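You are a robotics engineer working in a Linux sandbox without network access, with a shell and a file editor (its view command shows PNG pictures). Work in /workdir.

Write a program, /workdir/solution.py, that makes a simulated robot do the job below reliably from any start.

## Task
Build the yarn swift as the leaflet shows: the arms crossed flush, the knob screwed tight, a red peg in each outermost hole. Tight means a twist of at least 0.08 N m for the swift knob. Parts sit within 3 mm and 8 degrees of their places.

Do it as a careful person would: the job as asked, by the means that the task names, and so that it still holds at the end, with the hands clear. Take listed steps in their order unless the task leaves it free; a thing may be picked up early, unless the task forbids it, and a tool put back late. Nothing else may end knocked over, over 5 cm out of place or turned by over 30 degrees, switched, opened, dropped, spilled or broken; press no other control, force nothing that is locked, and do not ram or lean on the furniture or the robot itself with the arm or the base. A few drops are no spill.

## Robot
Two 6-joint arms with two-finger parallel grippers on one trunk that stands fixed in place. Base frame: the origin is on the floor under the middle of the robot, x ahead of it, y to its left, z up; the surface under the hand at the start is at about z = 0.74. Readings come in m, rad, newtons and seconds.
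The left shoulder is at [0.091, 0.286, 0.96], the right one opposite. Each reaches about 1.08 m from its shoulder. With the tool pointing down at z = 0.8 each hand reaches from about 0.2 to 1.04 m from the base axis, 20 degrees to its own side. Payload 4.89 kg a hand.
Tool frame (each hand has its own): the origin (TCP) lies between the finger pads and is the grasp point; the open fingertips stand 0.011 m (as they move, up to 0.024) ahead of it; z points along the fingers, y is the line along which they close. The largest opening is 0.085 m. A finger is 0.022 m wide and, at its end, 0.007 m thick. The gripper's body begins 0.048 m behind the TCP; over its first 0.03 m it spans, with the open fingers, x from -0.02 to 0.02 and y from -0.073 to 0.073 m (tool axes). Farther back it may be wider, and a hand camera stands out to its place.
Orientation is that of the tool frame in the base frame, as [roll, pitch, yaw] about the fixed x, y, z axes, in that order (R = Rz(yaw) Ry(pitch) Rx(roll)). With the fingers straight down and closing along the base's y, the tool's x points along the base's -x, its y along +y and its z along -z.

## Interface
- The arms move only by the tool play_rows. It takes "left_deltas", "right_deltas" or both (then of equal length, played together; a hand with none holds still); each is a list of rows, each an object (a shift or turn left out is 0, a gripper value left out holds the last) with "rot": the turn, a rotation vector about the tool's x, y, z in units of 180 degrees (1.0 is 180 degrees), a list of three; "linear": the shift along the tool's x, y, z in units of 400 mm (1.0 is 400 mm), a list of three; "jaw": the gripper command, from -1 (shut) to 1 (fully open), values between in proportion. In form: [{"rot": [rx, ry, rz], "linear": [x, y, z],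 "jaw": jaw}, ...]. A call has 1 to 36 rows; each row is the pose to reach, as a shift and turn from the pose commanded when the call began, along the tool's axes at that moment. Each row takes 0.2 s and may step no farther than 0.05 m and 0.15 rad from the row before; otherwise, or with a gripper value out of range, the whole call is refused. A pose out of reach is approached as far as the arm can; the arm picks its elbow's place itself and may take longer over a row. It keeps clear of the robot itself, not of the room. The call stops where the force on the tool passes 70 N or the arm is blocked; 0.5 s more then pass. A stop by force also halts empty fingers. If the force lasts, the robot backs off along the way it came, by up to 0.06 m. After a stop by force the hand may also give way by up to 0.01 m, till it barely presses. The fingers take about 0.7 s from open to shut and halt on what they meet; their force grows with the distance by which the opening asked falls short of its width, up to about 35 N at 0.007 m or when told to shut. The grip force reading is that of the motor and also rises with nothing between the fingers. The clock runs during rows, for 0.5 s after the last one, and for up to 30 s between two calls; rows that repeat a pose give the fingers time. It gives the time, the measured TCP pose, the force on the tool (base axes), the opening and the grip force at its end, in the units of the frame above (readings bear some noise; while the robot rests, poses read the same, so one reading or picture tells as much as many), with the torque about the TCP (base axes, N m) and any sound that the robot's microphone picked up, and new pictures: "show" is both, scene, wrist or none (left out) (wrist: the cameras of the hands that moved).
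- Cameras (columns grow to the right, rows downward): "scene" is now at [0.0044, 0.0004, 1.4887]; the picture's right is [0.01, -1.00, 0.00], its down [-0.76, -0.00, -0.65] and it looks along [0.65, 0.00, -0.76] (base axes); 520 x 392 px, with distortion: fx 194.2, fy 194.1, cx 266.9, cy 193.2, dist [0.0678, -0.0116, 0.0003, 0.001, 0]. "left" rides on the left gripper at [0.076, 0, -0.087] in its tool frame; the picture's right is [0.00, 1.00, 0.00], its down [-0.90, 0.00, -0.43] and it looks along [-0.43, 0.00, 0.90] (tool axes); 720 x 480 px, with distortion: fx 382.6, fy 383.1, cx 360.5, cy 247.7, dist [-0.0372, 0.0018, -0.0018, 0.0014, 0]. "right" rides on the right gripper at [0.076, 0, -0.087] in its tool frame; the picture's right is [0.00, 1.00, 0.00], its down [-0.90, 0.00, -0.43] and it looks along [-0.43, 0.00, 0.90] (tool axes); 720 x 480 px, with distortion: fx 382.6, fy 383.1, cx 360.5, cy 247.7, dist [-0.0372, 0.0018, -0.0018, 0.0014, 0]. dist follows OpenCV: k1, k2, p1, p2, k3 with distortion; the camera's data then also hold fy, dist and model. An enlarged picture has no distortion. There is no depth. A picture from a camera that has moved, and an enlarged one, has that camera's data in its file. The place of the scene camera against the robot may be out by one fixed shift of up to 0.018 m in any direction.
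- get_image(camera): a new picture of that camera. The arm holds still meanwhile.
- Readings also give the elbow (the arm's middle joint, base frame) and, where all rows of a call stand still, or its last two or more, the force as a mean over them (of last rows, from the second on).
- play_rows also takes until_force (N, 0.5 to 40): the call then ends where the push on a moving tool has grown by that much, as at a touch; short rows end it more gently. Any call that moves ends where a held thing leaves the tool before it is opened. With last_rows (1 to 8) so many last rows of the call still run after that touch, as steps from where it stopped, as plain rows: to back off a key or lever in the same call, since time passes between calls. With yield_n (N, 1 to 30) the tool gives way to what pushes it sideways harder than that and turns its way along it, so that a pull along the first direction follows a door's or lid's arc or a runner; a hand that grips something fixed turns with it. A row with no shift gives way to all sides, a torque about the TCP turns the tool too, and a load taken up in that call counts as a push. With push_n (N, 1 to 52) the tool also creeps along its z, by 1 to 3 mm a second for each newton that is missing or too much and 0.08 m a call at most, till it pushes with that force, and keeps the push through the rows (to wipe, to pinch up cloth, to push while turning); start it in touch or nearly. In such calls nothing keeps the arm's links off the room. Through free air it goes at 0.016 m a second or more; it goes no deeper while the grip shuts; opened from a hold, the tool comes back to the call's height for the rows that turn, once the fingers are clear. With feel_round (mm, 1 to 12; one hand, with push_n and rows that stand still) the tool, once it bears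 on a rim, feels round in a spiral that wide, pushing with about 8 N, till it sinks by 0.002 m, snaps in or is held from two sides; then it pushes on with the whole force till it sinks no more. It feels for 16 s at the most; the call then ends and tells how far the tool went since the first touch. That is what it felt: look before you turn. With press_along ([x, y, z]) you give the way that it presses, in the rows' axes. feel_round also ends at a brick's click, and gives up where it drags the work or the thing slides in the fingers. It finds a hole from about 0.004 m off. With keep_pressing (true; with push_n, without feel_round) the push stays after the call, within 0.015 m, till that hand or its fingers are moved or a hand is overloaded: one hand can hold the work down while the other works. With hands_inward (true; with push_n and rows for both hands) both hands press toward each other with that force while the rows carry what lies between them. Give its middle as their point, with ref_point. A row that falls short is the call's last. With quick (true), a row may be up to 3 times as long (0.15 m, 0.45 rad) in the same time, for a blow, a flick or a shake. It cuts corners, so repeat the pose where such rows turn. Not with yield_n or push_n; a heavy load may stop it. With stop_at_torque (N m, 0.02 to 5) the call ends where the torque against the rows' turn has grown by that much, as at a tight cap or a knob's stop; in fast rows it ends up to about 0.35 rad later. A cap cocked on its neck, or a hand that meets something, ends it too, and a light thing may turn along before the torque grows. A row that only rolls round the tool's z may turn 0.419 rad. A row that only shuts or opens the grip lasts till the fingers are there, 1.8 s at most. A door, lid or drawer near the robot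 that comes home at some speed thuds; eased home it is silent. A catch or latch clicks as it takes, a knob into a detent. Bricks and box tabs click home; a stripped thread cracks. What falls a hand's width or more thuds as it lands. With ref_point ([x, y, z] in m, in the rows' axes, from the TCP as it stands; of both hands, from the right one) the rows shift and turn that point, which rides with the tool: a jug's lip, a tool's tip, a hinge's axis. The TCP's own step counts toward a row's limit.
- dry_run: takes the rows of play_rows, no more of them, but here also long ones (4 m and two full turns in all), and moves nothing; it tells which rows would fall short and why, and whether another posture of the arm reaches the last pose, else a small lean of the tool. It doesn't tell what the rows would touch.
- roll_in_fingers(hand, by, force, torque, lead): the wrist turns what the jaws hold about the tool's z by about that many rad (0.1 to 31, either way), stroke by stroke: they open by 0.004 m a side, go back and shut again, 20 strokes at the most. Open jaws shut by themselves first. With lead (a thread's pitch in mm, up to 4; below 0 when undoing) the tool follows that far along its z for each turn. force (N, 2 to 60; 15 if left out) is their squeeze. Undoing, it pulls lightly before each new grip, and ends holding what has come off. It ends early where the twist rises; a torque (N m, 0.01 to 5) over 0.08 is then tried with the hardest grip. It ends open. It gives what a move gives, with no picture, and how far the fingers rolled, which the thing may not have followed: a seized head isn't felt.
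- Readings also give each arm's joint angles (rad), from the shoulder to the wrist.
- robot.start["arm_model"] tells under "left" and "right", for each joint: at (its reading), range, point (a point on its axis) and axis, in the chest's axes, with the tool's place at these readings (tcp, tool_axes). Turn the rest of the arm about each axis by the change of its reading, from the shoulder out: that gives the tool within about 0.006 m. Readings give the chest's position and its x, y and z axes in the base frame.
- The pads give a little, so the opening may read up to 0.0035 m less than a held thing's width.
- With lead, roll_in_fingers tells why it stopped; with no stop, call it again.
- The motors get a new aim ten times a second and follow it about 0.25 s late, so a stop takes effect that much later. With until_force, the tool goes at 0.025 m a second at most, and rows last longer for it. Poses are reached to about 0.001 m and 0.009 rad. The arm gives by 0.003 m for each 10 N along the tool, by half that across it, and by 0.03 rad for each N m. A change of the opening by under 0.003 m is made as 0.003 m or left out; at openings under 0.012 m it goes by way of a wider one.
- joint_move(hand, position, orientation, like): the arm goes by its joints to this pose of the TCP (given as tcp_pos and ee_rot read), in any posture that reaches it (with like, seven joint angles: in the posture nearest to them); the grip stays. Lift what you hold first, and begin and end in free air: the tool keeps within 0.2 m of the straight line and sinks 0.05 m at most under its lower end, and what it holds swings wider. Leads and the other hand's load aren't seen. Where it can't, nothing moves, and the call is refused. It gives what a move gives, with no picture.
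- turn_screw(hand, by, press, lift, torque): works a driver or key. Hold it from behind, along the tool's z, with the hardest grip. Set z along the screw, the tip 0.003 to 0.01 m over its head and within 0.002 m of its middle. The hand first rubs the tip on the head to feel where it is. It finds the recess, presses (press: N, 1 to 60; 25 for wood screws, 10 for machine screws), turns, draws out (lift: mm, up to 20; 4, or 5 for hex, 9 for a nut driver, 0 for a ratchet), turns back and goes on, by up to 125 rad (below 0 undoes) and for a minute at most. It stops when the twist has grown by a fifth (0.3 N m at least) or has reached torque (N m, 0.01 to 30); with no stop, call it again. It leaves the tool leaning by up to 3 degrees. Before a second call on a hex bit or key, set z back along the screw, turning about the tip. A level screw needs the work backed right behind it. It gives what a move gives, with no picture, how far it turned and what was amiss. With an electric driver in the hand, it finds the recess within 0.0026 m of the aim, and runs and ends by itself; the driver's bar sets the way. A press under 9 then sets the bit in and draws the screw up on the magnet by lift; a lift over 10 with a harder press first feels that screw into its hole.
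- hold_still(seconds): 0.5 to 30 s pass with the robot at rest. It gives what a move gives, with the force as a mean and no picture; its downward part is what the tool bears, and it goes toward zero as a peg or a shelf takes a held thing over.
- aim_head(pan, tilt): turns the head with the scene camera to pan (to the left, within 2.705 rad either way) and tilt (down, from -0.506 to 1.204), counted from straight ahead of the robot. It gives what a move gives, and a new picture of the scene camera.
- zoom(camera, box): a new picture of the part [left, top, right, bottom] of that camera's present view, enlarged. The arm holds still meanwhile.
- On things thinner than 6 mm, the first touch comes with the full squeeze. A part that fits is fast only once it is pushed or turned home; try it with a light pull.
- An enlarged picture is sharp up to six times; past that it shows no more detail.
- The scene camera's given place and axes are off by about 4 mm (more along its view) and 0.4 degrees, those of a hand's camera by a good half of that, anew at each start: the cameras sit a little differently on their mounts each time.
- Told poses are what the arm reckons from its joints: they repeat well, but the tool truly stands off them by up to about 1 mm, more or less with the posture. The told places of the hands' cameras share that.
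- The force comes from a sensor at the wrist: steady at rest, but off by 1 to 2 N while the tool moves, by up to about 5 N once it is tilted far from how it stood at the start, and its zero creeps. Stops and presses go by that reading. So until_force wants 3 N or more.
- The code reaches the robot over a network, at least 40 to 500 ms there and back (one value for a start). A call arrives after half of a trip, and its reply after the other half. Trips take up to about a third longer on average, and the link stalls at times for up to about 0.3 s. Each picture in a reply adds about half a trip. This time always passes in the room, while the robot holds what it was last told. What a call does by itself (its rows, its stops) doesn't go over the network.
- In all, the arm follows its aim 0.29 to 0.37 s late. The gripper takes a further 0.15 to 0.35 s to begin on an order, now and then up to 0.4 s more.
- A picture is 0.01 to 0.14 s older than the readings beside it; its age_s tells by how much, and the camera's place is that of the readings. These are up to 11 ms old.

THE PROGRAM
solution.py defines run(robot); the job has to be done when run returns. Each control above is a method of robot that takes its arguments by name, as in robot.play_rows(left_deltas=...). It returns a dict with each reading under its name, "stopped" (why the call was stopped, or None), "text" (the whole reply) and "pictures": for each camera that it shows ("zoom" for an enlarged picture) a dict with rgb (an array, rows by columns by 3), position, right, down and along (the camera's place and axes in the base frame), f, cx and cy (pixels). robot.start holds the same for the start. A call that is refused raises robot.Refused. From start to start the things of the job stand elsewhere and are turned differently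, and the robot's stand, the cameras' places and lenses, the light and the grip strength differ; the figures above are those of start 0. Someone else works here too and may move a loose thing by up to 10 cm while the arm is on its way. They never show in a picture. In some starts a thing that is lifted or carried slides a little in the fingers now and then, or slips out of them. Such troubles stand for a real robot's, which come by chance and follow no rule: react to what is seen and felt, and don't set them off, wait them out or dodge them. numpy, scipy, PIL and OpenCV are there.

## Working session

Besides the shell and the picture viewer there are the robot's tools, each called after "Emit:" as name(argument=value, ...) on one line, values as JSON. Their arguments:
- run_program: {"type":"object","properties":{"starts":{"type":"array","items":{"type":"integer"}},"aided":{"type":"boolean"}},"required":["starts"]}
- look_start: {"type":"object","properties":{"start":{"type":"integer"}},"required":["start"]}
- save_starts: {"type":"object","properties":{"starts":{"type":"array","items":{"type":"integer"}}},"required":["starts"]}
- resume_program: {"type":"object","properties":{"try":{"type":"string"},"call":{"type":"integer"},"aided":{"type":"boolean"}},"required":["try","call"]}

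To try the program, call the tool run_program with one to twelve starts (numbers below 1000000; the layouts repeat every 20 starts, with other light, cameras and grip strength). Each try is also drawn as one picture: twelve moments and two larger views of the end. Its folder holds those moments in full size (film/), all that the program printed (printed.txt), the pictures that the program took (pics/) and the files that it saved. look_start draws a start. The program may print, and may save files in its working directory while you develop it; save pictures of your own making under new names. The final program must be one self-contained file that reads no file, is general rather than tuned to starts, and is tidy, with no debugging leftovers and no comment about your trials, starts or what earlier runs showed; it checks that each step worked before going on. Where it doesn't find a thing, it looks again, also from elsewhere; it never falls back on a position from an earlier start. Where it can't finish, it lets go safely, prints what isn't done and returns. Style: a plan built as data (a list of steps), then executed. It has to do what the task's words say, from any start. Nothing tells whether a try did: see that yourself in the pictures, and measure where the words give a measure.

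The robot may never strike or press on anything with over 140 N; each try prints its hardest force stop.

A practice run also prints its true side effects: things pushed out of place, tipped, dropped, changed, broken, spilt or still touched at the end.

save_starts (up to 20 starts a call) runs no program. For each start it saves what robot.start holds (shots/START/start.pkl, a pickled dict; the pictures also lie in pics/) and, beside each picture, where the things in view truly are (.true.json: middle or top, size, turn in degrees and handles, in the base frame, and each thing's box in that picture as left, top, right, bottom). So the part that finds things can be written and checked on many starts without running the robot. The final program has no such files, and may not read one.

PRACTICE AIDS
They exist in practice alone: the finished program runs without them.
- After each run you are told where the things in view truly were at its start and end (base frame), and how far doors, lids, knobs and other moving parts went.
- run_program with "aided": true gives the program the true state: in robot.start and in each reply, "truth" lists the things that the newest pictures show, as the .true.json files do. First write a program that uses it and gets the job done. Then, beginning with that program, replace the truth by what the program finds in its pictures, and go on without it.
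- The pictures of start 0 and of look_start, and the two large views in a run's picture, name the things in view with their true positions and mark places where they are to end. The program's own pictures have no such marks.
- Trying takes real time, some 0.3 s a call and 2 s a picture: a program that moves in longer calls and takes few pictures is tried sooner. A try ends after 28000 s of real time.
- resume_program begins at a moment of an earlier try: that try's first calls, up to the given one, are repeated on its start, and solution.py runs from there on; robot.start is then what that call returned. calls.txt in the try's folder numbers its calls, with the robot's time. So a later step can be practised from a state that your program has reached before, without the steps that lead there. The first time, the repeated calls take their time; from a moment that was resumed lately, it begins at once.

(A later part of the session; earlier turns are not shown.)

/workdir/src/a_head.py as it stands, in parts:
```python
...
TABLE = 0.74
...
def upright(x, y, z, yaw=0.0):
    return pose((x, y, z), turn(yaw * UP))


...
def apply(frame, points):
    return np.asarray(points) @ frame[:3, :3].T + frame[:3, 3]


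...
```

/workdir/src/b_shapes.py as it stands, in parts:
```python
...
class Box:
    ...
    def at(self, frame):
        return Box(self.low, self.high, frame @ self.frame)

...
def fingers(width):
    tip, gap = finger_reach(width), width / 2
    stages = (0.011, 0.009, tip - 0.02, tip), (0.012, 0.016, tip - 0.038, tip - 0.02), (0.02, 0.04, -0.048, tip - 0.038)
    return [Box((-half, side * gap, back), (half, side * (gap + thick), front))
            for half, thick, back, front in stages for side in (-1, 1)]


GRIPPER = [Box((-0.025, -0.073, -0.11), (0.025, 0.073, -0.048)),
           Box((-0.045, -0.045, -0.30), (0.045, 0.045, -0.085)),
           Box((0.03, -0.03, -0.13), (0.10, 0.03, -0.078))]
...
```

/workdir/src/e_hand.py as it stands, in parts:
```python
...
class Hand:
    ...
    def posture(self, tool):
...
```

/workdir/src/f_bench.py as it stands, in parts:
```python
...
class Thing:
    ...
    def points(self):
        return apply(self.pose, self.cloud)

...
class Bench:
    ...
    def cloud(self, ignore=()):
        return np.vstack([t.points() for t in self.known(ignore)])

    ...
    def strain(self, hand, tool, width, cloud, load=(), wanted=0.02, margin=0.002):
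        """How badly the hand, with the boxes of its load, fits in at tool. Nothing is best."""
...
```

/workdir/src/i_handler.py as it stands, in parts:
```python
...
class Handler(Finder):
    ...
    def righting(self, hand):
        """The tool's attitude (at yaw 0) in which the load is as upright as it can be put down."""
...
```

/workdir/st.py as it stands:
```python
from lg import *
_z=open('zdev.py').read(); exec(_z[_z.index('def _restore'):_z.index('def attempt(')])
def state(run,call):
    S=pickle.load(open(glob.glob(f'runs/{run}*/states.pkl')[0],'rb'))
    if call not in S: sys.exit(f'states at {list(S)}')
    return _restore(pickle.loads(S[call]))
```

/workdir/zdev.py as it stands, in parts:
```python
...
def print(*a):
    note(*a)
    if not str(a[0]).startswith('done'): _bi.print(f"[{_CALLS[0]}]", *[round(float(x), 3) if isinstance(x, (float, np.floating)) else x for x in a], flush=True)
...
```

Emit:
run_program(starts=[65,66,69,72], aided=true)

```text
start 65: the program ran to its end; ended at 530 s after 253 calls; force stops 0; side effects: none; picture: runs/030_start65/film.png
truly, at the start (base frame, m): 
truly, at the end (base frame, m): swift foot middle [0.475, 0.024, 0.797], turned 10.0 degrees; swift arm middle [0.476, 0.024, 0.822], turned -52.0 degrees; swift arm middle [0.476, 0.024, 0.822], turned -142.0 degrees; red swift peg middle [0.547, 0.354, 0.799], turned -71.0 degrees; red swift peg middle [0.563, 0.306, 0.799], turned -71.0 degrees; red swift peg middle [0.579, 0.259, 0.799], turned -71.0 degrees; red swift peg middle [0.595, 0.212, 0.799], turned -71.0 degrees; brass collar middle [0.476, 0.024, 0.836], turned 6.0 degrees; swift knob middle [0.497, -0.317, 0.757], turned 2.0 degrees
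[63]    SABOTAGE washer 0.63 0.04 0.04 [ 0.514 -0.033  0.888]
[64]    SOUND heard: thud
[66] put the washer on the spindle: the washer slipped out of the fingers
[76]    located washer 0.772 [ 0.511 -0.014  0.763] [ 0. -0.  1.]
[89]    SLID washer 0.577 [-0.935  0.62  -2.428] [ 0.066  0.033 -0.001]
[157]    SABOTAGE collar 0.55 0.0 0.07 [ 0.533 -0.128  0.891]
[158]    SOUND heard: thud
[160] put on the collar: the collar slipped out of the fingers
[170]    located collar 0.906 [ 0.526 -0.13   0.74 ] [-0. -0.  1.]
[201]    SABOTAGE knob 0.92 0.04 0.06 [0.474 0.014 0.91 ]
[202]    SOUND heard: thud
[204] screw the knob tight: the knob slipped out of the fingers
[218]    located knob 0.804 [ 0.55  -0.219  0.774] [ 0.  0. -1.]
[240]    located knob 0.71 [ 0.495 -0.271  0.757] [ 0.032 -1.     0.   ]
[248] screw the knob tight: the right hand has no room to put the knob down
[248] screw the knob tight: the right hand has no room to put the knob down
[248] screw the knob tight: the right hand has no room to put the knob down
[248] screw the knob tight: the right hand has no room to put the knob down
[248] screw the knob tight: the right hand has no room to put the knob down
[248] screw the knob tight: the right hand has no room to put the knob down
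[248] screw the knob tight: the right hand has no room to put the knob down
[253] not done: screw the knob tight; set the first peg; set the second peg; set the third peg; set the fourth peg
[253] t 530.3 cpu 37.824

start 66: the program ran to its end; ended at 488 s after 223 calls; force stops 0; side effects: none; picture: runs/030_start66/film.png
truly, at the start (base frame, m): 
truly, at the end (base frame, m): swift foot middle [0.565, 0.099, 0.797], turned 61.0 degrees; swift arm middle [0.566, 0.099, 0.822], turned 176.0 degrees; swift arm middle [0.566, 0.099, 0.822], turned 87.0 degrees; red swift peg middle [0.723, 0.375, 0.799], turned -118.0 degrees; red swift peg middle [0.7, 0.331, 0.799], turned -118.0 degrees; red swift peg middle [0.676, 0.287, 0.799], turned -118.0 degrees; red swift peg middle [0.653, 0.243, 0.799], turned -118.0 degrees; brass collar middle [0.407, -0.011, 0.753], turned 0.0 degrees; swift knob middle [0.688, -0.082, 0.757], turned -66.0 degrees
[65]    SABOTAGE washer 0.3 -0.02 0.03 [ 0.629 -0.104  0.879]
[68] put the washer on the spindle: the washer slipped out of the fingers
[78]    located washer 0.866 [ 0.628 -0.096  0.741] [0.074 0.029 0.997]
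[171]    SABOTAGE collar 0.32 0.05 0.03 [0.423 0.043 0.886]
[172]    SOUND heard: thud
[174] put on the collar: the collar slipped out of the fingers
[185]    located collar 0.814 [0.421 0.045 0.753] [-0.714  0.7    0.001]
[210]    located collar 0.585 [ 0.406 -0.04   0.753] [0.033 0.995 0.091]
[218] put on the collar: the right hand has no room to put the collar down
[218] put on the collar: the right hand has no room to put the collar down
[218] put on the collar: the right hand has no room to put the collar down
[218] put on the collar: the right hand has no room to put the collar down
[218] put on the collar: the right hand has no room to put the collar down
[218] put on the collar: the right hand has no room to put the collar down
[218] put on the collar: the right hand has no room to put the collar down
[223] not done: put on the collar; screw the knob tight; set the first peg; set the second peg; set the third peg; set the fourth peg
[223] t 488.2 cpu 33.999

start 69: the program ran to its end; ended at 1875 s after 574 calls; force stops 0; side effects: none; picture: runs/030_start69/film.png
truly, at the start (base frame, m): 
truly, at the end (base frame, m): 
is nowhere to be seen
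[150]    located washer 0.082 [ 0.442 -0.01   0.761] [0.289 0.055 0.956]
[162]    located washer 0.168 [ 0.447 -0.017  0.771] [ 0.919 -0.103  0.381]
[175]    located washer 0.137 [ 0.434 -0.01   0.779] [-0.967  0.174  0.187]
[202]    located washer 0.137 [ 0.463 -0.031  0.783] [-0.984  0.166  0.062]
[210] put the washer on the spindle: the washer is nowhere to be seen
[222]    located washer 0.067 [ 0.459 -0.017  0.788] [ 0.999 -0.002  0.048]
[234]    located washer 0.079 [ 0.44  -0.012  0.744] [-0.115 -0.217  0.969]
[247]    located washer 0.154 [ 0.434 -0.01   0.779] [-0.972  0.149  0.183]
[275]    located washer 0.077 [ 0.44  -0.034  0.749] [0. 0. 1.]
[283] put the washer on the spindle: the washer is nowhere to be seen
[295]    located washer 0.097 [ 0.449 -0.011  0.773] [0.899 0.091 0.428]
[307]    located washer 0.162 [ 0.446 -0.007  0.781] [ 0.907 -0.247  0.341]
[320]    located washer 0.109 [ 0.445 -0.007  0.761] [ 0.751 -0.218  0.623]
[348]    located washer 0.163 [ 0.438 -0.03   0.787] [-0.977  0.087  0.196]
[356] put the washer on the spindle: the washer is nowhere to be seen
[368]    located washer 0.109 [ 0.457 -0.013  0.783] [ 0.993 -0.011  0.119]
[380]    located washer 0.073 [ 0.44  -0.01   0.748] [-0. -0.  1.]
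[393]    located washer 0.252 [ 0.435 -0.006  0.773] [-0.95   0.044  0.308]
[421]    located washer 0.264 [ 0.438 -0.027  0.78 ] [-0.939  0.067  0.338]
[429] put the washer on the spindle: the washer is nowhere to be seen
[441]    located washer 0.113 [ 0.46  -0.017  0.79 ] [0.999 0.047 0.021]
[453]    located washer 0.159 [ 0.449 -0.019  0.774] [0.899 0.052 0.434]
[466]    located washer 0.119 [ 0.434 -0.01   0.78 ] [-0.982  0.14   0.127]
[493]    located washer 0.136 [ 0.456 -0.029  0.777] [ 0.999 -0.005  0.054]
[501] put the washer on the spindle: the washer is nowhere to be seen
[513]    located washer 0.099 [ 0.458 -0.01   0.783] [ 0.986 -0.134  0.103]
[525]    located washer 0.079 [ 0.44  -0.015  0.744] [-0.224 -0.014  0.974]
[538]    located washer 0.146 [ 0.436 -0.005  0.772] [-0.963 -0.037  0.266]
[565]    located washer 0.172 [ 0.462 -0.032  0.785] [-0.984  0.177  0.034]
[573] put the washer on the spindle: the washer is nowhere to be seen
[574] not done: put the washer on the spindle; put on the arm with its notch up; cross it with the arm with its notch down; put on the collar; screw the knob tight; set the first peg; set the second peg; set the third peg; set the fourth peg
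[574] t 1874.8 cpu 139.0

start 72: the program ran to its end; ended at 498 s after 226 calls; force stops 0; side effects: none; picture: runs/030_start72/film.png
truly, at the start (base frame, m): 
truly, at the end (base frame, m): swift foot middle [0.602, 0.005, 0.797], turned 87.0 degrees; swift arm middle [0.602, 0.005, 0.822], turned -128.0 degrees; swift arm middle [0.602, 0.005, 0.822], turned 142.0 degrees; red swift peg middle [0.789, 0.309, 0.799], turned -86.0 degrees; red swift peg middle [0.793, 0.259, 0.799], turned -86.0 degrees; red swift peg middle [0.797, 0.209, 0.799], turned -86.0 degrees; red swift peg middle [0.8, 0.159, 0.799], turned -86.0 degrees; brass collar middle [0.613, -0.046, 0.77], turned 15.0 degrees; swift knob middle [0.731, 0.025, 0.757], turned -20.0 degrees
[44]    SABOTAGE washer 0.48 -0.09 0.09 [ 0.685 -0.116  0.889]
[45]    SOUND heard: thud
[47] put the washer on the spindle: the washer slipped out of the fingers
[57]    located washer 0.738 [ 0.68  -0.116  0.74 ] [0. 0. 1.]
[100] put on the arm with its notch up: the lower arm did not slide home
[152]    SABOTAGE collar 0.79 0.08 0.04 [ 0.612 -0.044  0.898]
[153]    SOUND heard: thud
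[155] put on the collar: the collar slipped out of the fingers
[165]    located collar 0.923 [ 0.612 -0.045  0.763] [ 0.102 -0.087  0.991]
[165] put on the collar: the collar lies where no hand can grip it
[175]    located collar 0.923 [ 0.612 -0.045  0.762] [ 0.094 -0.081  0.992]
[175] put on the collar: the collar lies where no hand can grip it
[185]    located collar 0.91 [ 0.612 -0.045  0.763] [ 0.02  -0.093  0.995]
[185] put on the collar: the collar lies where no hand can grip it
[195]    located collar 0.899 [ 0.612 -0.045  0.763] [ 0.106 -0.062  0.992]
[195] put on the collar: the collar lies where no hand can grip it
[205]    located collar 0.73 [ 0.613 -0.046  0.763] [ 0. -0.  1.]
[205] put on the collar: the collar lies where no hand can grip it
[215]    located collar 0.744 [ 0.613 -0.046  0.763] [ 0. -0.  1.]
[215] put on the collar: the collar lies where no hand can grip it
[225]    located collar 0.91 [ 0.612 -0.045  0.763] [ 0.108 -0.074  0.991]
[225] put on the collar: the collar lies where no hand can grip it
[226] not done: put on the collar; screw the knob tight; set the first peg; set the second peg; set the third peg; set the fourth peg
[226] t 497.6 cpu 54.343
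```

```bash
cd /workdir; cat > t29.py <<'E'
from st import *
for run,call in (('030_start65',248),('030_start66',218)):
    j=state(run,call); hand=j.hands['right']; thing=hand.load; bench=j.bench
    att=j.righting(hand); print(thing.name,'local up',thing.local[:3,2],'tool z',att[:3,2],'x',att[:3,0])
    below=np.vstack([apply(thing.local,thing.cloud)]+[b.points() for b in fingers(hand.width)])
    z=TABLE-apply(att,below)[:,2].min()
    for yaw in range(0,360,60):
        T=upright(.5,-.3,z,np.radians(yaw))@att; p=hand.posture(T)
        low=min(b.at(T).points()[:,2].min() for b in GRIPPER)-TABLE
        print(yaw,'low body %.3f'%low,'low wrist %.3f'%(p.joints[:,2].min()-.05-TABLE),'twist %.2f spare %.2f'%(p.twist,p.spare),'%.1f'%bench.strain(hand,T,hand.width+.014,bench.cloud([thing])))
E
python t29.py; grep -E "grasp|put down|anyhow" runs/030_start65/notes.txt runs/030_start66/notes.txt | grep -E "knob|collar|anyhow" | cut -d: -f2- | sed 's/  */ /g' | cut -c1-120; grep anyhow runs/030_start72/notes.txt | head -3; grep -vE "sight|flat|in hand" runs/030_start69/notes.txt | sed -n '/SABOTAGE/,+12p' | cut -c1-110 | sed 's/  */ /g'
```

```text
knob local up [-0.82  0.   -0.58] tool z [ 0.82  0.   -0.58] x [-0.58  0.   -0.82]
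0 low body -0.006 low wrist 0.039 twist 0.03 spare 0.09 102.9
60 low body -0.006 low wrist 0.121 twist 1.61 spare 0.17 102.9
120 low body -0.006 low wrist 0.121 twist 2.69 spare 0.36 103.4
180 low body -0.006 low wrist 0.121 twist -3.13 spare 0.24 204.7
240 low body -0.006 low wrist 0.121 twist -2.63 spare 0.29 205.0
300 low body -0.006 low wrist 0.104 twist -1.37 spare 0.28 102.9
collar local up [-0.82 -0.   -0.57] tool z [ 0.82  0.   -0.57] x [-0.57  0.   -0.82]
0 low body -0.015 low wrist 0.029 twist 0.03 spare 0.08 105.5
60 low body -0.015 low wrist 0.111 twist 1.61 spare 0.17 105.5
120 low body -0.015 low wrist 0.111 twist 2.69 spare 0.36 105.9
180 low body -0.015 low wrist 0.111 twist -3.13 spare 0.24 207.2
240 low body -0.015 low wrist 0.111 twist -2.64 spare 0.29 106.4
300 low body -0.015 low wrist 0.094 twist -1.37 spare 0.28 105.5
[146] grasp collar right True 0.001 [ 0. 0. -1.] 0.0
[170] grasp collar right True 0.218 [ 0. 0. -1.] 0.0
[190] grasp knob right True 0.0 [ 0. 0. -1.] 0.0
[218] anyhow 0.002 [np.float64(11.206094882649127), np.float64(11.12472618627362)]
[218] grasp knob right False inf [ 0.49 0.298 -0.819] 9.304
[227] put down knob [ 0.48 -0.28 0.764] [-0. -0.817 -0.577] [ 0.004 -1. 0. ]
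[240] anyhow 0.002 [np.float64(2.780739814012056), np.float64(1.868078375254201)]
[240] grasp knob right False inf [-0.018 0.573 -0.819] 0.0
[158] grasp collar left True 0.071 [ 0. 0. -1.] 0.0
[185] anyhow 0.002 [np.float64(10.038106558578257), np.float64(10.097502933830386)]
[185] grasp collar left False inf [-0.262 0.554 -0.79 ] 7.21
[196] put down collar [ 0.4 -0.04 0.772] [ 0. 0.575 -0.818] [-0.002 1. 0. ]
[210] anyhow 0.002 [np.float64(1.5333747643775624), np.float64(1.3466224211688151)]
[210] grasp collar right False inf [-0.017 -0.497 -0.868] 0.0
[165]    anyhow 0.002 [np.float64(103.68293484555784), np.float64(103.71387690473072)]
[165]    anyhow -0.001 [np.float64(102.72971914985716), np.float64(102.76066120903005)]
[165]    anyhow -0.003 [np.float64(102.29060509954748), np.float64(102.32154715872036)]
[63] SABOTAGE washer 0.63 0.02 0.04 [ 0.555 -0.088 0.889]
[64] SOUND heard: thud
[66] put the washer on the spindle: the washer slipped out of the fingers
[68] disc 0.93 0
[77] located washer 0.065 [ 0.442 -0.01 0.76 ] [0.276 0.1 0.956]
[89] located washer 0.122 [ 0.447 -0.021 0.769] [ 0.882 -0.051 0.468]
[102] located washer 0.145 [ 0.434 -0.01 0.78 ] [-0.984 0.112 0.135]
[130] located washer 0.07 [ 0.44 -0.034 0.749] [0. 0. 1.]
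[138] put the washer on the spindle: the washer is nowhere to be seen
[141] disc 0.936 0
[150] located washer 0.082 [ 0.442 -0.01 0.761] [0.289 0.055 0.956]
[162] located washer 0.168 [ 0.447 -0.017 0.771] [ 0.919 -0.103 0.381]
[175] located washer 0.137 [ 0.434 -0.01 0.779] [-0.967 0.174 0.187]
```

View /workdir/runs/030_start69/film.png

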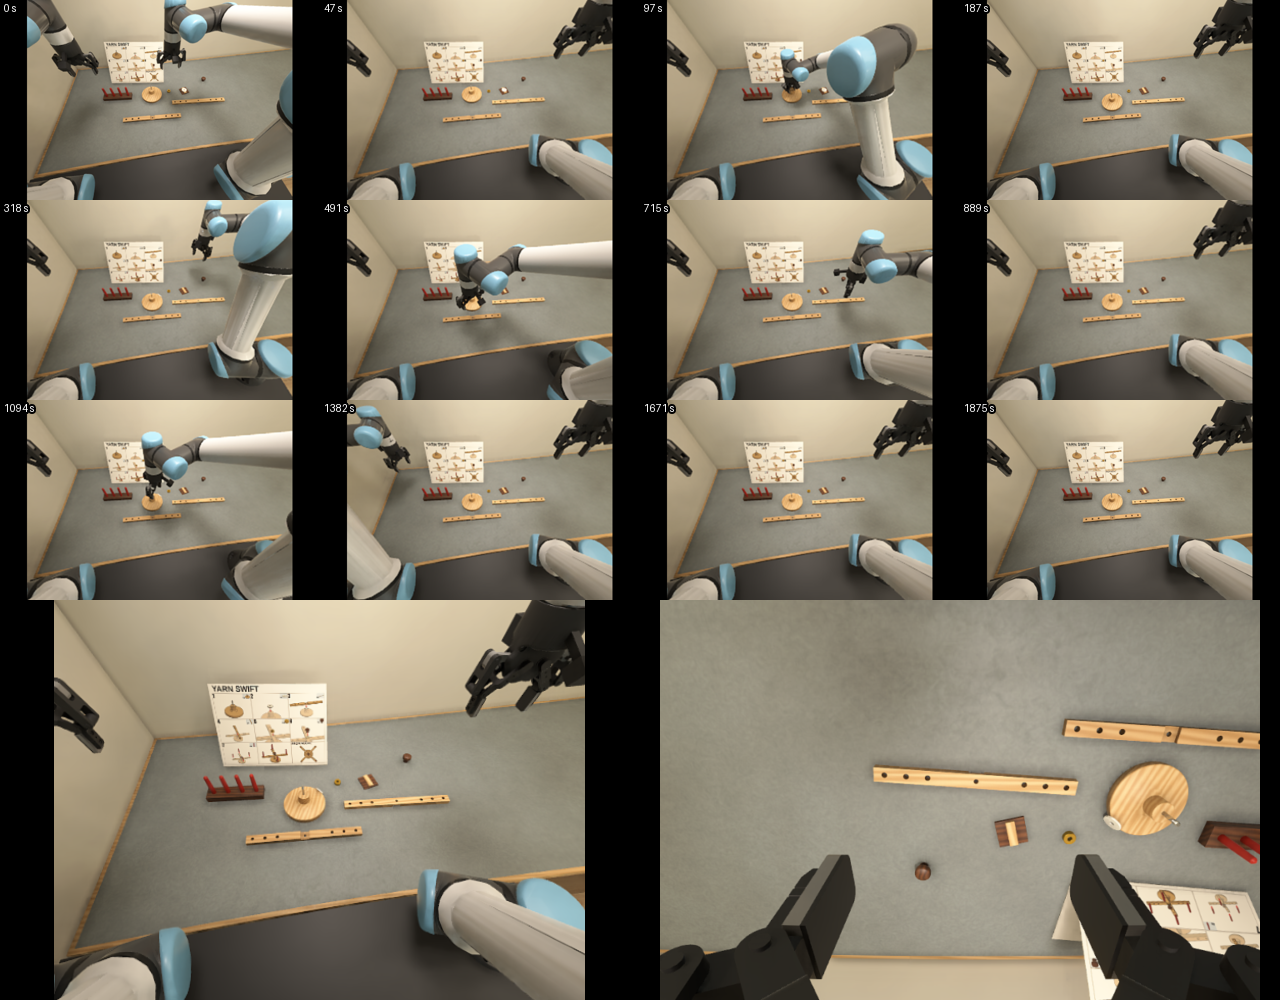

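```bash
cd /workdir; ls; wc -l src/*.py; cat mk.sh; cat sab.sh; cat zdev.py src/zdev.py 2>/dev/null | head -80
```

```text
dv.py
e1.py
e2.py
e3.py
e4.py
ed.py
geo0.py
lg.py
lib0.py
lib1.py
mk.sh
mont.py
mounts.pkl
o0.py
pics
res.py
runs
sab.sh
shots
show.py
solution.py
src
src_v1
st.py
start0
t1.py
t10.py
t11.py
t12.py
t13.py
t14.py
t15.py
t16.py
t17.py
t18.py
t19.py
t2.py
t20.py
t21.py
t22.py
t23.py
t24.py
t25.py
t26.py
t27.py
t28.py
t29.py
t2b.py
t3.py
t4.py
t5.py
t6.py
t7.py
t8.py
t9.py
v0.py
x_settle.py
zdev.py
zsab.py
  111 src/a_head.py
  198 src/b_shapes.py
  183 src/c_view.py
  121 src/d_chart.py
  148 src/e_hand.py
  294 src/f_bench.py
   39 src/g_mover.py
  318 src/h_finder.py
  219 src/i_handler.py
  260 src/j_builder.py
   41 src/k_plan.py
 1932 total
#!/bin/sh
cd /workdir; cat src/*.py > solution.py
[ "$1" = final ] || cat zdev.py >> solution.py
python -c "import ast;ast.parse(open('solution.py').read())" && wc -l solution.py
#!/bin/sh
# sab.sh "SAB dict" "FLIP list" [last plan step]
cd /workdir; cat src/*.py zdev.py zsab.py > solution.py
echo "_SAB = $1
_FLIP = $2" >> solution.py
[ -n "$3" ] && echo "PLAN = PLAN[:$3] + PLAN[-1:]" >> solution.py
python -c "import ast;ast.parse(open('solution.py').read())"


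# ---- dev only
import pickle as _pk, time as _tm, traceback as _tb, builtins as _bi
np.set_printoptions(precision=3, suppress=True, linewidth=200)
_LOG, _CALLS, _J, _TR = [], [0], {}, open('trace.txt', 'w')
def print(*a):
    note(*a)
    if not str(a[0]).startswith('done'): _bi.print(f"[{_CALLS[0]}]", *[round(float(x), 3) if isinstance(x, (float, np.floating)) else x for x in a], flush=True)
_call0, _fit0, _view0, _job0, _run0 = Link.call, refine, View.__init__, Builder.__init__, run
def _call(self, control, **k):
    _CALLS[0] += 1
    r = _call0(self, control, **k)
    if r.get('stopped') and not any(w in r['stopped'] for w in ('changed by as much', 'torque asked', 'torque grew')): print('   STOP', control, r['stopped'][:150])
    for l in r['text'].split('\n'):
        if 'sound' in l.lower() or 'heard' in l.lower(): print('   SOUND', l[:120])
    if 'truth' in r: _J['truth'] = r['truth']
    side = k.get('hand') or ('left' if 'left_deltas' in k else 'right' if 'right_deltas' in k else None)
    if side: _TR.write(f"{_CALLS[0]} {r['t']} {control[:4]} {side[0]} {r[side + '_tcp_pos']} {r[side + '_ee_rot']} F{r[side + '_force']} T{r[side + '_wrist_torque']} w{r[side + '_width']} g{r[side + '_grip_force']} {[(a, b) for a, b in k.items() if 'deltas' not in a and a != 'hand']} {(r['stopped'] or '')[:70]}\n"); _TR.flush()
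    return r
def _view(self, picture, *a, **k):
    _view0(self, picture, *a, **k)
    j = _J.get('job')
    self.rec = dict(call=_CALLS[0], pic=dict(picture, rgb=cv2.imencode('.png', picture['rgb'])[1]), fits=[], truth=_J.get('truth'),
                    hands={s: (h.pose, h.width, h.mount.copy(), h.load and (h.load.name, h.load.local.copy())) for s, h in j.hands.items()} if j else None)
    _LOG.append(self.rec)
def refine(views, shape, place, *a, **k):
    f = _fit0(views, shape, place, *a, **k)
    name = [n for n, v in globals().items() if v is shape and n.isupper()]
    for v in views:
        v.rec['fits'].append(dict(name=name[0] if name else 'SLAT', start=place, pose=f.pose, support=f.support, model=v.edges(shape, f.pose)[1], found=v.match(shape, f.pose, 4).pixels))
        v.rec['screens'] = [(b.low, b.high, b.frame) for b in v.screens]
    return f
_NF = open('notes.txt', 'w')
def note(*a): _bi.print(f"[{_CALLS[0]}]", *[round(float(x), 3) if isinstance(x, (float, np.floating)) else x for x in a], file=_NF, flush=True)
def _job(self, robot): _job0(self, robot); _J['job'] = self
Link.call, View.__init__, Builder.__init__ = _call, _view, _job
_STATES, _attempt0 = {}, attempt
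def _state(j):
    key = lambda c: c and (c.side if isinstance(c, Hand) else c.name)
    s = j.link.robot.start if '_START' not in globals() else _START
    start = {k: v for k, v in s.items() if k not in ('pictures', 'text', 'truth')}
    start['pictures'] = {k: dict(p, rgb=p['rgb'].shape) for k, p in s['pictures'].items()}
    plain = lambda o: {k: v for k, v in vars(o).items() if isinstance(v, (bool, int, float, np.bool_, np.ndarray)) and k != 'cloud'}
    return dict(start=start, reading={k: v for k, v in j.link.reading.items() if k not in ('pictures', 'text', 'truth', 'arm_model')}, job=plain(j), bench=plain(j.bench), step=_J.get('step'),
                things={n: (key(t.carrier), plain(t)) for n, t in j.bench.things.items()}, hands={n: (key(h.load), plain(h)) for n, h in j.hands.items()})
def _restore(st, robot=None):
    global _START
    _START = dict(st['start'], pictures={k: dict(p, rgb=np.zeros(p['rgb'], 'u1')) for k, p in st['start']['pictures'].items()})
    j = Builder(type('R', (), dict(start=_START, Refused=Exception)))
    if robot: j.link.robot = robot
    j.link.reading.update(st['reading']); vars(j).update(st['job']); vars(j.bench).update(st['bench'])
    for n, (c, d) in st['things'].items(): vars(j.bench[n]).update(d); j.bench[n].carrier = c and (j.hands.get(c) or j.bench[c])
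    for n, (l, d) in st['hands'].items(): vars(j.hands[n]).update(d); j.hands[n].load = l and j.bench[l]
    return j
def attempt(builder, title, action, arguments):
    _J['step'] = title
    def act(b, *a):
        _STATES[_CALLS[0]] = _pk.dumps(_state(b))
        return action(b, *a)
    return _attempt0(builder, title, act, arguments)
def run(robot):
    try: _run0(robot)
    except Exception: _bi.print(_tb.format_exc())
    finally:
        _pk.dump(_LOG, open('log.pkl', 'wb')); _pk.dump(_STATES, open('states.pkl', 'wb'))
        j = _J['job']
        note('mounts', *[h.mount * 1000 for h in j.hands.values()]); print('t', j.link.reading['t'], 'cpu', _tm.process_time())
```

```bash
cd /workdir; cat src/a_head.py src/b_shapes.py
```

```text
"""Builds the yarn swift: washer, both arms, collar and knob on the foot's spindle, then four pegs.

The head camera maps the table. Each hand's camera is calibrated on the foot and then measures
every part on the table, again in the fingers, and the place where it is to go. Lengths are in m.
"""
from contextlib import suppress
from dataclasses import dataclass
from itertools import product

import cv2
import numpy as np
from scipy import ndimage
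from scipy.optimize import least_squares
from scipy.spatial import cKDTree
from scipy.spatial.transform import Rotation

TABLE = 0.74
UP = np.array([0.0, 0.0, 1.0])
OVER_ALL = 0.87  # a height that clears the spindle and the pegs in their block
STEEPEST = 0.98  # the greatest tilt of a tool that works on the table
FORBIDDEN = 100.0  # the cost of what must not be done


class Trouble(Exception):
    """A step did not work out; it may be tried again."""


# ---------------------------------------------------------------- poses (4 x 4 matrices)

def pose(position=(0, 0, 0), rotation=np.eye(3)):
    result = np.eye(4)
    result[:3, :3], result[:3, 3] = rotation, position
    return result


def turn(vector):
    return Rotation.from_rotvec(vector).as_matrix()


def turn_between(a, b):
    """The rotation vector that takes pose a to pose b, in a's axes."""
    return Rotation.from_matrix(a[:3, :3].T @ b[:3, :3]).as_rotvec()


def upright(x, y, z, yaw=0.0):
    return pose((x, y, z), turn(yaw * UP))


def downward(position, yaw, pitch=0.0):
    """A tool pose with the fingers down. At yaw 0 the camera is on the robot's side."""
    return pose(position, turn(yaw * UP) @ turn((0, pitch, 0)) @ np.diag([-1.0, 1.0, -1.0]))


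def shifted(frame, shift):
    return pose(frame[:3, 3] + shift, frame[:3, :3])


def backed(tool, by):
    """The tool pose drawn back along its fingers."""
    return shifted(tool, -by * tool[:3, 2])


def at_height(frame, z):
    return shifted(frame, (z - frame[2, 3]) * UP)


def apply(frame, points):
    return np.asarray(points) @ frame[:3, :3].T + frame[:3, 3]


def inverse(frame):
    return pose(-frame[:3, :3].T @ frame[:3, 3], frame[:3, :3].T)


def yaw_of(frame):
    return np.arctan2(-frame[0, 1], frame[1, 1])


def wrap(angle, period=2 * np.pi):
    return (angle + period / 2) % period - period / 2


def heading(angle):
    return np.array([np.cos(angle), np.sin(angle), 0.0])


def unit(vectors):
    return vectors / (np.linalg.norm(vectors, axis=-1, keepdims=True) + 1e-12)


def pointing(axis):
    """A rotation that takes the z axis to this direction."""
    bearing, tilt = np.arctan2(axis[1], axis[0]), np.arccos(np.clip(axis[2], -1, 1))
    return turn(bearing * UP) @ turn((0, tilt, 0))


def spin_about(place, angle):
    """The motion that turns things round the upright through place."""
    return place @ upright(0, 0, 0, angle) @ inverse(place)


def apart(a, b):
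    """The distance of two poses, seen from above."""
    return np.linalg.norm(a[:2, 3] - b[:2, 3])


def shortfall(value, wanted, least):
    """A cost: nothing at the wanted value or more, 1 at the least, and forbidding below that."""
    return np.maximum((wanted - value) / (wanted - least), 0) ** 2 + FORBIDDEN * (value < least)


# ---------------------------------------------------------------- shapes of the parts

def ring(radius, z, x=0.0, count=48):
    """Points and tangents of a level circle."""
    angle = np.linspace(0, 2 * np.pi, count, endpoint=False)
    cos, sin = np.cos(angle), np.sin(angle)
    return (np.column_stack([x + radius * cos, radius * sin, np.full(count, z)]),
            np.column_stack([-sin, cos, np.zeros(count)]))


def line(start, end, spacing):
    """Points and tangents of a straight edge."""
    start, end = np.array(start, float), np.array(end, float)
    length = np.linalg.norm(end - start)
    count = max(1, round(length / spacing))
    share = (np.arange(count)[:, None] + 0.5) / count
    return start + share * (end - start), np.tile((end - start) / length, (count, 1))


def joined(edges):
    return np.vstack([edge[0] for edge in edges]), np.vstack([edge[1] for edge in edges])


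def unhidden(edges, eye, inside):
    """Those of the edge points, with their tangents, that the shape's own inside does not hide from eye."""
    points, tangents = edges
    ahead = points[:, None] + unit(eye - points)[:, None] * np.linspace(0.001, 0.06, 40)[:, None]
    shown = ~inside(ahead).any(1)
    return points[shown], tangents[shown]


class Box:
    """A box between two corners, in the axes of frame."""

    def __init__(self, low, high, frame=np.eye(4)):
        self.low, self.high = np.minimum(low, high), np.maximum(low, high)
        self.frame = frame

    def at(self, frame):
        return Box(self.low, self.high, frame @ self.frame)

    def grown(self, by):
        return Box(self.low - by, self.high + by, self.frame)

    def points(self, spacing=np.inf):
        """Points all through the box; its corners, if no spacing is given."""
        axes = [np.linspace(a, b, int((b - a) / spacing) + 2) for a, b in zip(self.low, self.high)]
        return apply(self.frame, np.stack(np.meshgrid(*axes), -1).reshape(-1, 3))

    def distance(self, points):
        """How near the points come; below zero if one is inside."""
        local = apply(inverse(self.frame), points)
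        out = np.maximum(self.low - local, local - self.high)
        return (np.linalg.norm(np.maximum(out, 0), axis=1) + np.minimum(out.max(1), 0)).min(initial=1.0)

    def hides(self, points, eye):
        back = inverse(self.frame)
        start = apply(back, eye)
        rays = apply(back, points) - start + 1e-12
        a, b = (self.low - start) / rays, (self.high - start) / rays
        return np.maximum(np.minimum(a, b).max(-1), 0) < np.minimum(np.maximum(a, b).min(-1), 1)


def slab(length, width, height):
    return Box((-length / 2, -width / 2, 0), (length / 2, width / 2, height))


class Turned:
    """A round part, given by its profile and the rims on its top or bottom face, as (radius, height) in mm."""

    def __init__(self, profile, rims=(), spacing=0.001, stepped=False):
        profile = np.array(profile, float) / 1000
        self.profile = np.vstack([[0, profile[0, 1]], profile, [0, profile[-1, 1]]])
        self.rims = [ring(r / 1000, z / 1000, count=int(5.5 * r)) for r, z in rims]
        self.spacing = spacing
        self.radius, self.height = profile.max(0)
        self.tiers = profile[1::2] if stepped else [profile.max(0)]

    def radius_at(self, z):
        return np.interp(z, self.profile[:, 1], self.profile[:, 0], left=0, right=0)

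    def inside(self, points):
        return np.hypot(points[..., 0], points[..., 1]) < self.radius_at(points[..., 2]) - 0.0001

    def outline(self, eye):
        """Points and tangents of the edges that show from eye, in the part's own axes."""
        start, step = self.profile[:-1], np.diff(self.profile, axis=0)
        outward = np.column_stack([step[:, 1], -step[:, 0]])
        offset = outward[:, 1] * (eye[2] - start[:, 1]) - outward[:, 0] * start[:, 0]
        reach, bearing = np.hypot(eye[0], eye[1]), np.arctan2(eye[1], eye[0])
        edges = []
        for face in range(1, len(start)):
            (radius, z), end = start[face], self.profile[face + 1]
            points, tangents = ring(radius, z, count=max(12, int(2 * np.pi * radius / self.spacing)))
            toward = points[:, :2] @ eye[:2] / radius
            before, after = (outward[k, 0] * toward + offset[k] > 0 for k in (face - 1, face))
            edges.append((points[before != after], tangents[before != after]))
            if abs(offset[face]) < abs(outward[face, 0] * reach):
                half = np.arccos(-offset[face] / (outward[face, 0] * reach))
                spacing = max(self.spacing, (end[1] - z) / 25)
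                for side in (heading(bearing - half), heading(bearing + half)):
                    edges.append(line(radius * side + z * UP, end[0] * side + end[1] * UP, spacing))
        rims = [rim for rim in self.rims if (eye[2] < 0 if rim[0][0, 2] == 0 else eye[2] > self.height)]
        return joined([unhidden(joined(edges), eye, self.inside)] + rims)

    def points(self):
        heights = np.linspace(1e-5, self.height - 1e-5, int(self.height / 0.005) + 2)
        return np.vstack([ring(r, z, count=max(8, int(r * 900)))[0]
                          for r, z in zip(self.radius_at(heights), heights)])

    def boxes(self):
        return [slab(2 * radius, radius, top).at(upright(0, 0, 0, k * np.pi / 3))
                for radius, top in self.tiers for k in range(3)]


class Slat:
    """A swift arm; keep chooses the edges to use by their place along it (the notch's are bevelled and vague)."""
    length, width, height, notch = 0.38, 0.028, 0.016, 0.0292
    holes, hole_radius, bore_radius = (0.09, 0.13, 0.17), 0.00525, 0.00445

    def __init__(self, notch_up, keep=lambda x: np.abs(np.abs(x) - 0.015) > 0.001, spacing=0.003):
        self.notch_up = notch_up
        side, half, gap, floor = self.width / 2, self.length / 2, self.notch / 2, self.height / 2
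        cut, whole = (self.height, 0) if notch_up else (0, self.height)
        corners = [(half, whole), (half, cut), (gap, cut), (gap, floor)]
        corners += [(-x, z) for x, z in corners[::-1]]
        edges = [line((x, y, z), (next_x, y, next_z), spacing) for y in (-side, side)
                 for (x, z), (next_x, next_z) in zip(corners, corners[1:] + corners[:1])]
        edges += [line((x, -side, z), (x, side, z), spacing / 2) for x, z in corners if z != floor]
        edges += [ring(self.hole_radius, z, sign * x, 28) for x in self.holes for sign in (-1, 1) for z in (cut, whole)]
        edges += [ring(self.bore_radius, z, count=28) for z in (floor, whole)]
        points, tangents = joined(edges)
        self.edges = points[keep(points[:, 0])], tangents[keep(points[:, 0])]

    def part(self, keep, spacing=0.002):
        return Slat(self.notch_up, keep, spacing)

    def inside(self, points):
        x, y, z = np.abs(points[..., 0]), points[..., 1], points[..., 2] - self.height / 2
        solid = (x < self.length / 2) & (np.abs(y) < self.width / 2) & (np.abs(z) < self.height / 2)
        solid &= (x > self.notch / 2) | ((z > 0) != self.notch_up)
        for middle in self.holes:
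            solid &= np.hypot(x - middle, y) > self.hole_radius
        return solid & (np.hypot(x, y) > self.bore_radius)

    def outline(self, eye):
        return unhidden(self.edges, eye, self.inside)

    def points(self):
        return self.boxes()[0].points(0.008)

    def boxes(self):
        return [slab(self.length, self.width, self.height)]


class Solid:
    """Something made of boxes, which only has to be kept clear of."""

    def __init__(self, *boxes):
        self.parts = list(boxes)

    def points(self):
        return np.vstack([box.points(0.01) for box in self.parts])

    def boxes(self):
        return self.parts


def finger_reach(width):
    """How far the fingertips stand ahead of the TCP."""
    return 0.024 - 0.013 * ((width - 0.009) / 0.076) ** 2


def fingers(width):
    tip, gap = finger_reach(width), width / 2
    stages = (0.011, 0.009, tip - 0.02, tip), (0.012, 0.016, tip - 0.038, tip - 0.02), (0.02, 0.04, -0.048, tip - 0.038)
    return [Box((-half, side * gap, back), (half, side * (gap + thick), front))
            for half, thick, back, front in stages for side in (-1, 1)]


GRIPPER = [Box((-0.025, -0.073, -0.11), (0.025, 0.073, -0.048)),
           Box((-0.045, -0.045, -0.30), (0.045, 0.045, -0.085)),
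           Box((0.03, -0.03, -0.13), (0.10, 0.03, -0.078))]

DISC = Turned([(74.1, 0), (75.05, 1), (75.05, 17.8), (74.8, 19.1), (74.05, 20.2), (71.7, 21.2)], spacing=0.003)
THREAD = Turned([(4.05, 100.3), (4.05, 110.4), (2.9, 114)], spacing=0.0005)
FOOT = Turned([(75, 0), (75, 21), (21, 21.1), (21, 70), (4, 70.1), (4, 114)], stepped=True)
WASHER = Turned([(18.25, 0), (19.05, 0.8), (19.05, 3.2), (18.25, 4)], rims=[(4.44, 2.9)])
COLLAR = Turned([(11.9, 0), (13, 1.1), (13, 10.9), (11.9, 12)])
KNOB = Turned([(9.94, 0), (9.94, 14), (16.8, 19.2), (16.8, 28), (15.1, 31.4), (10, 34)], rims=[(4.4, 0), (9.9, 0)])
PEG = Turned([(3.8, 0), (4.9, 1.5), (4.9, 14.89), (8, 14.9), (6.78, 96.6), (2.8, 101)], spacing=0.0006)
TENON = 0.015
REST = Solid(slab(0.06, 0.06, 0.006), slab(0.06, 0.018, 0.013))
BLOCK = Solid(slab(0.2, 0.05, 0.024))
LEAFLET = Solid(Box((-0.21, -0.001, 0), (0.21, 0.001, 0.297), pose((0, 0.022, 0), turn((0.468, 0, 0)))),
                Box((-0.21, -0.001, 0), (0.21, 0.001, 0.271), pose((0, -0.171, 0), turn((-0.219, 0, 0)))))
```

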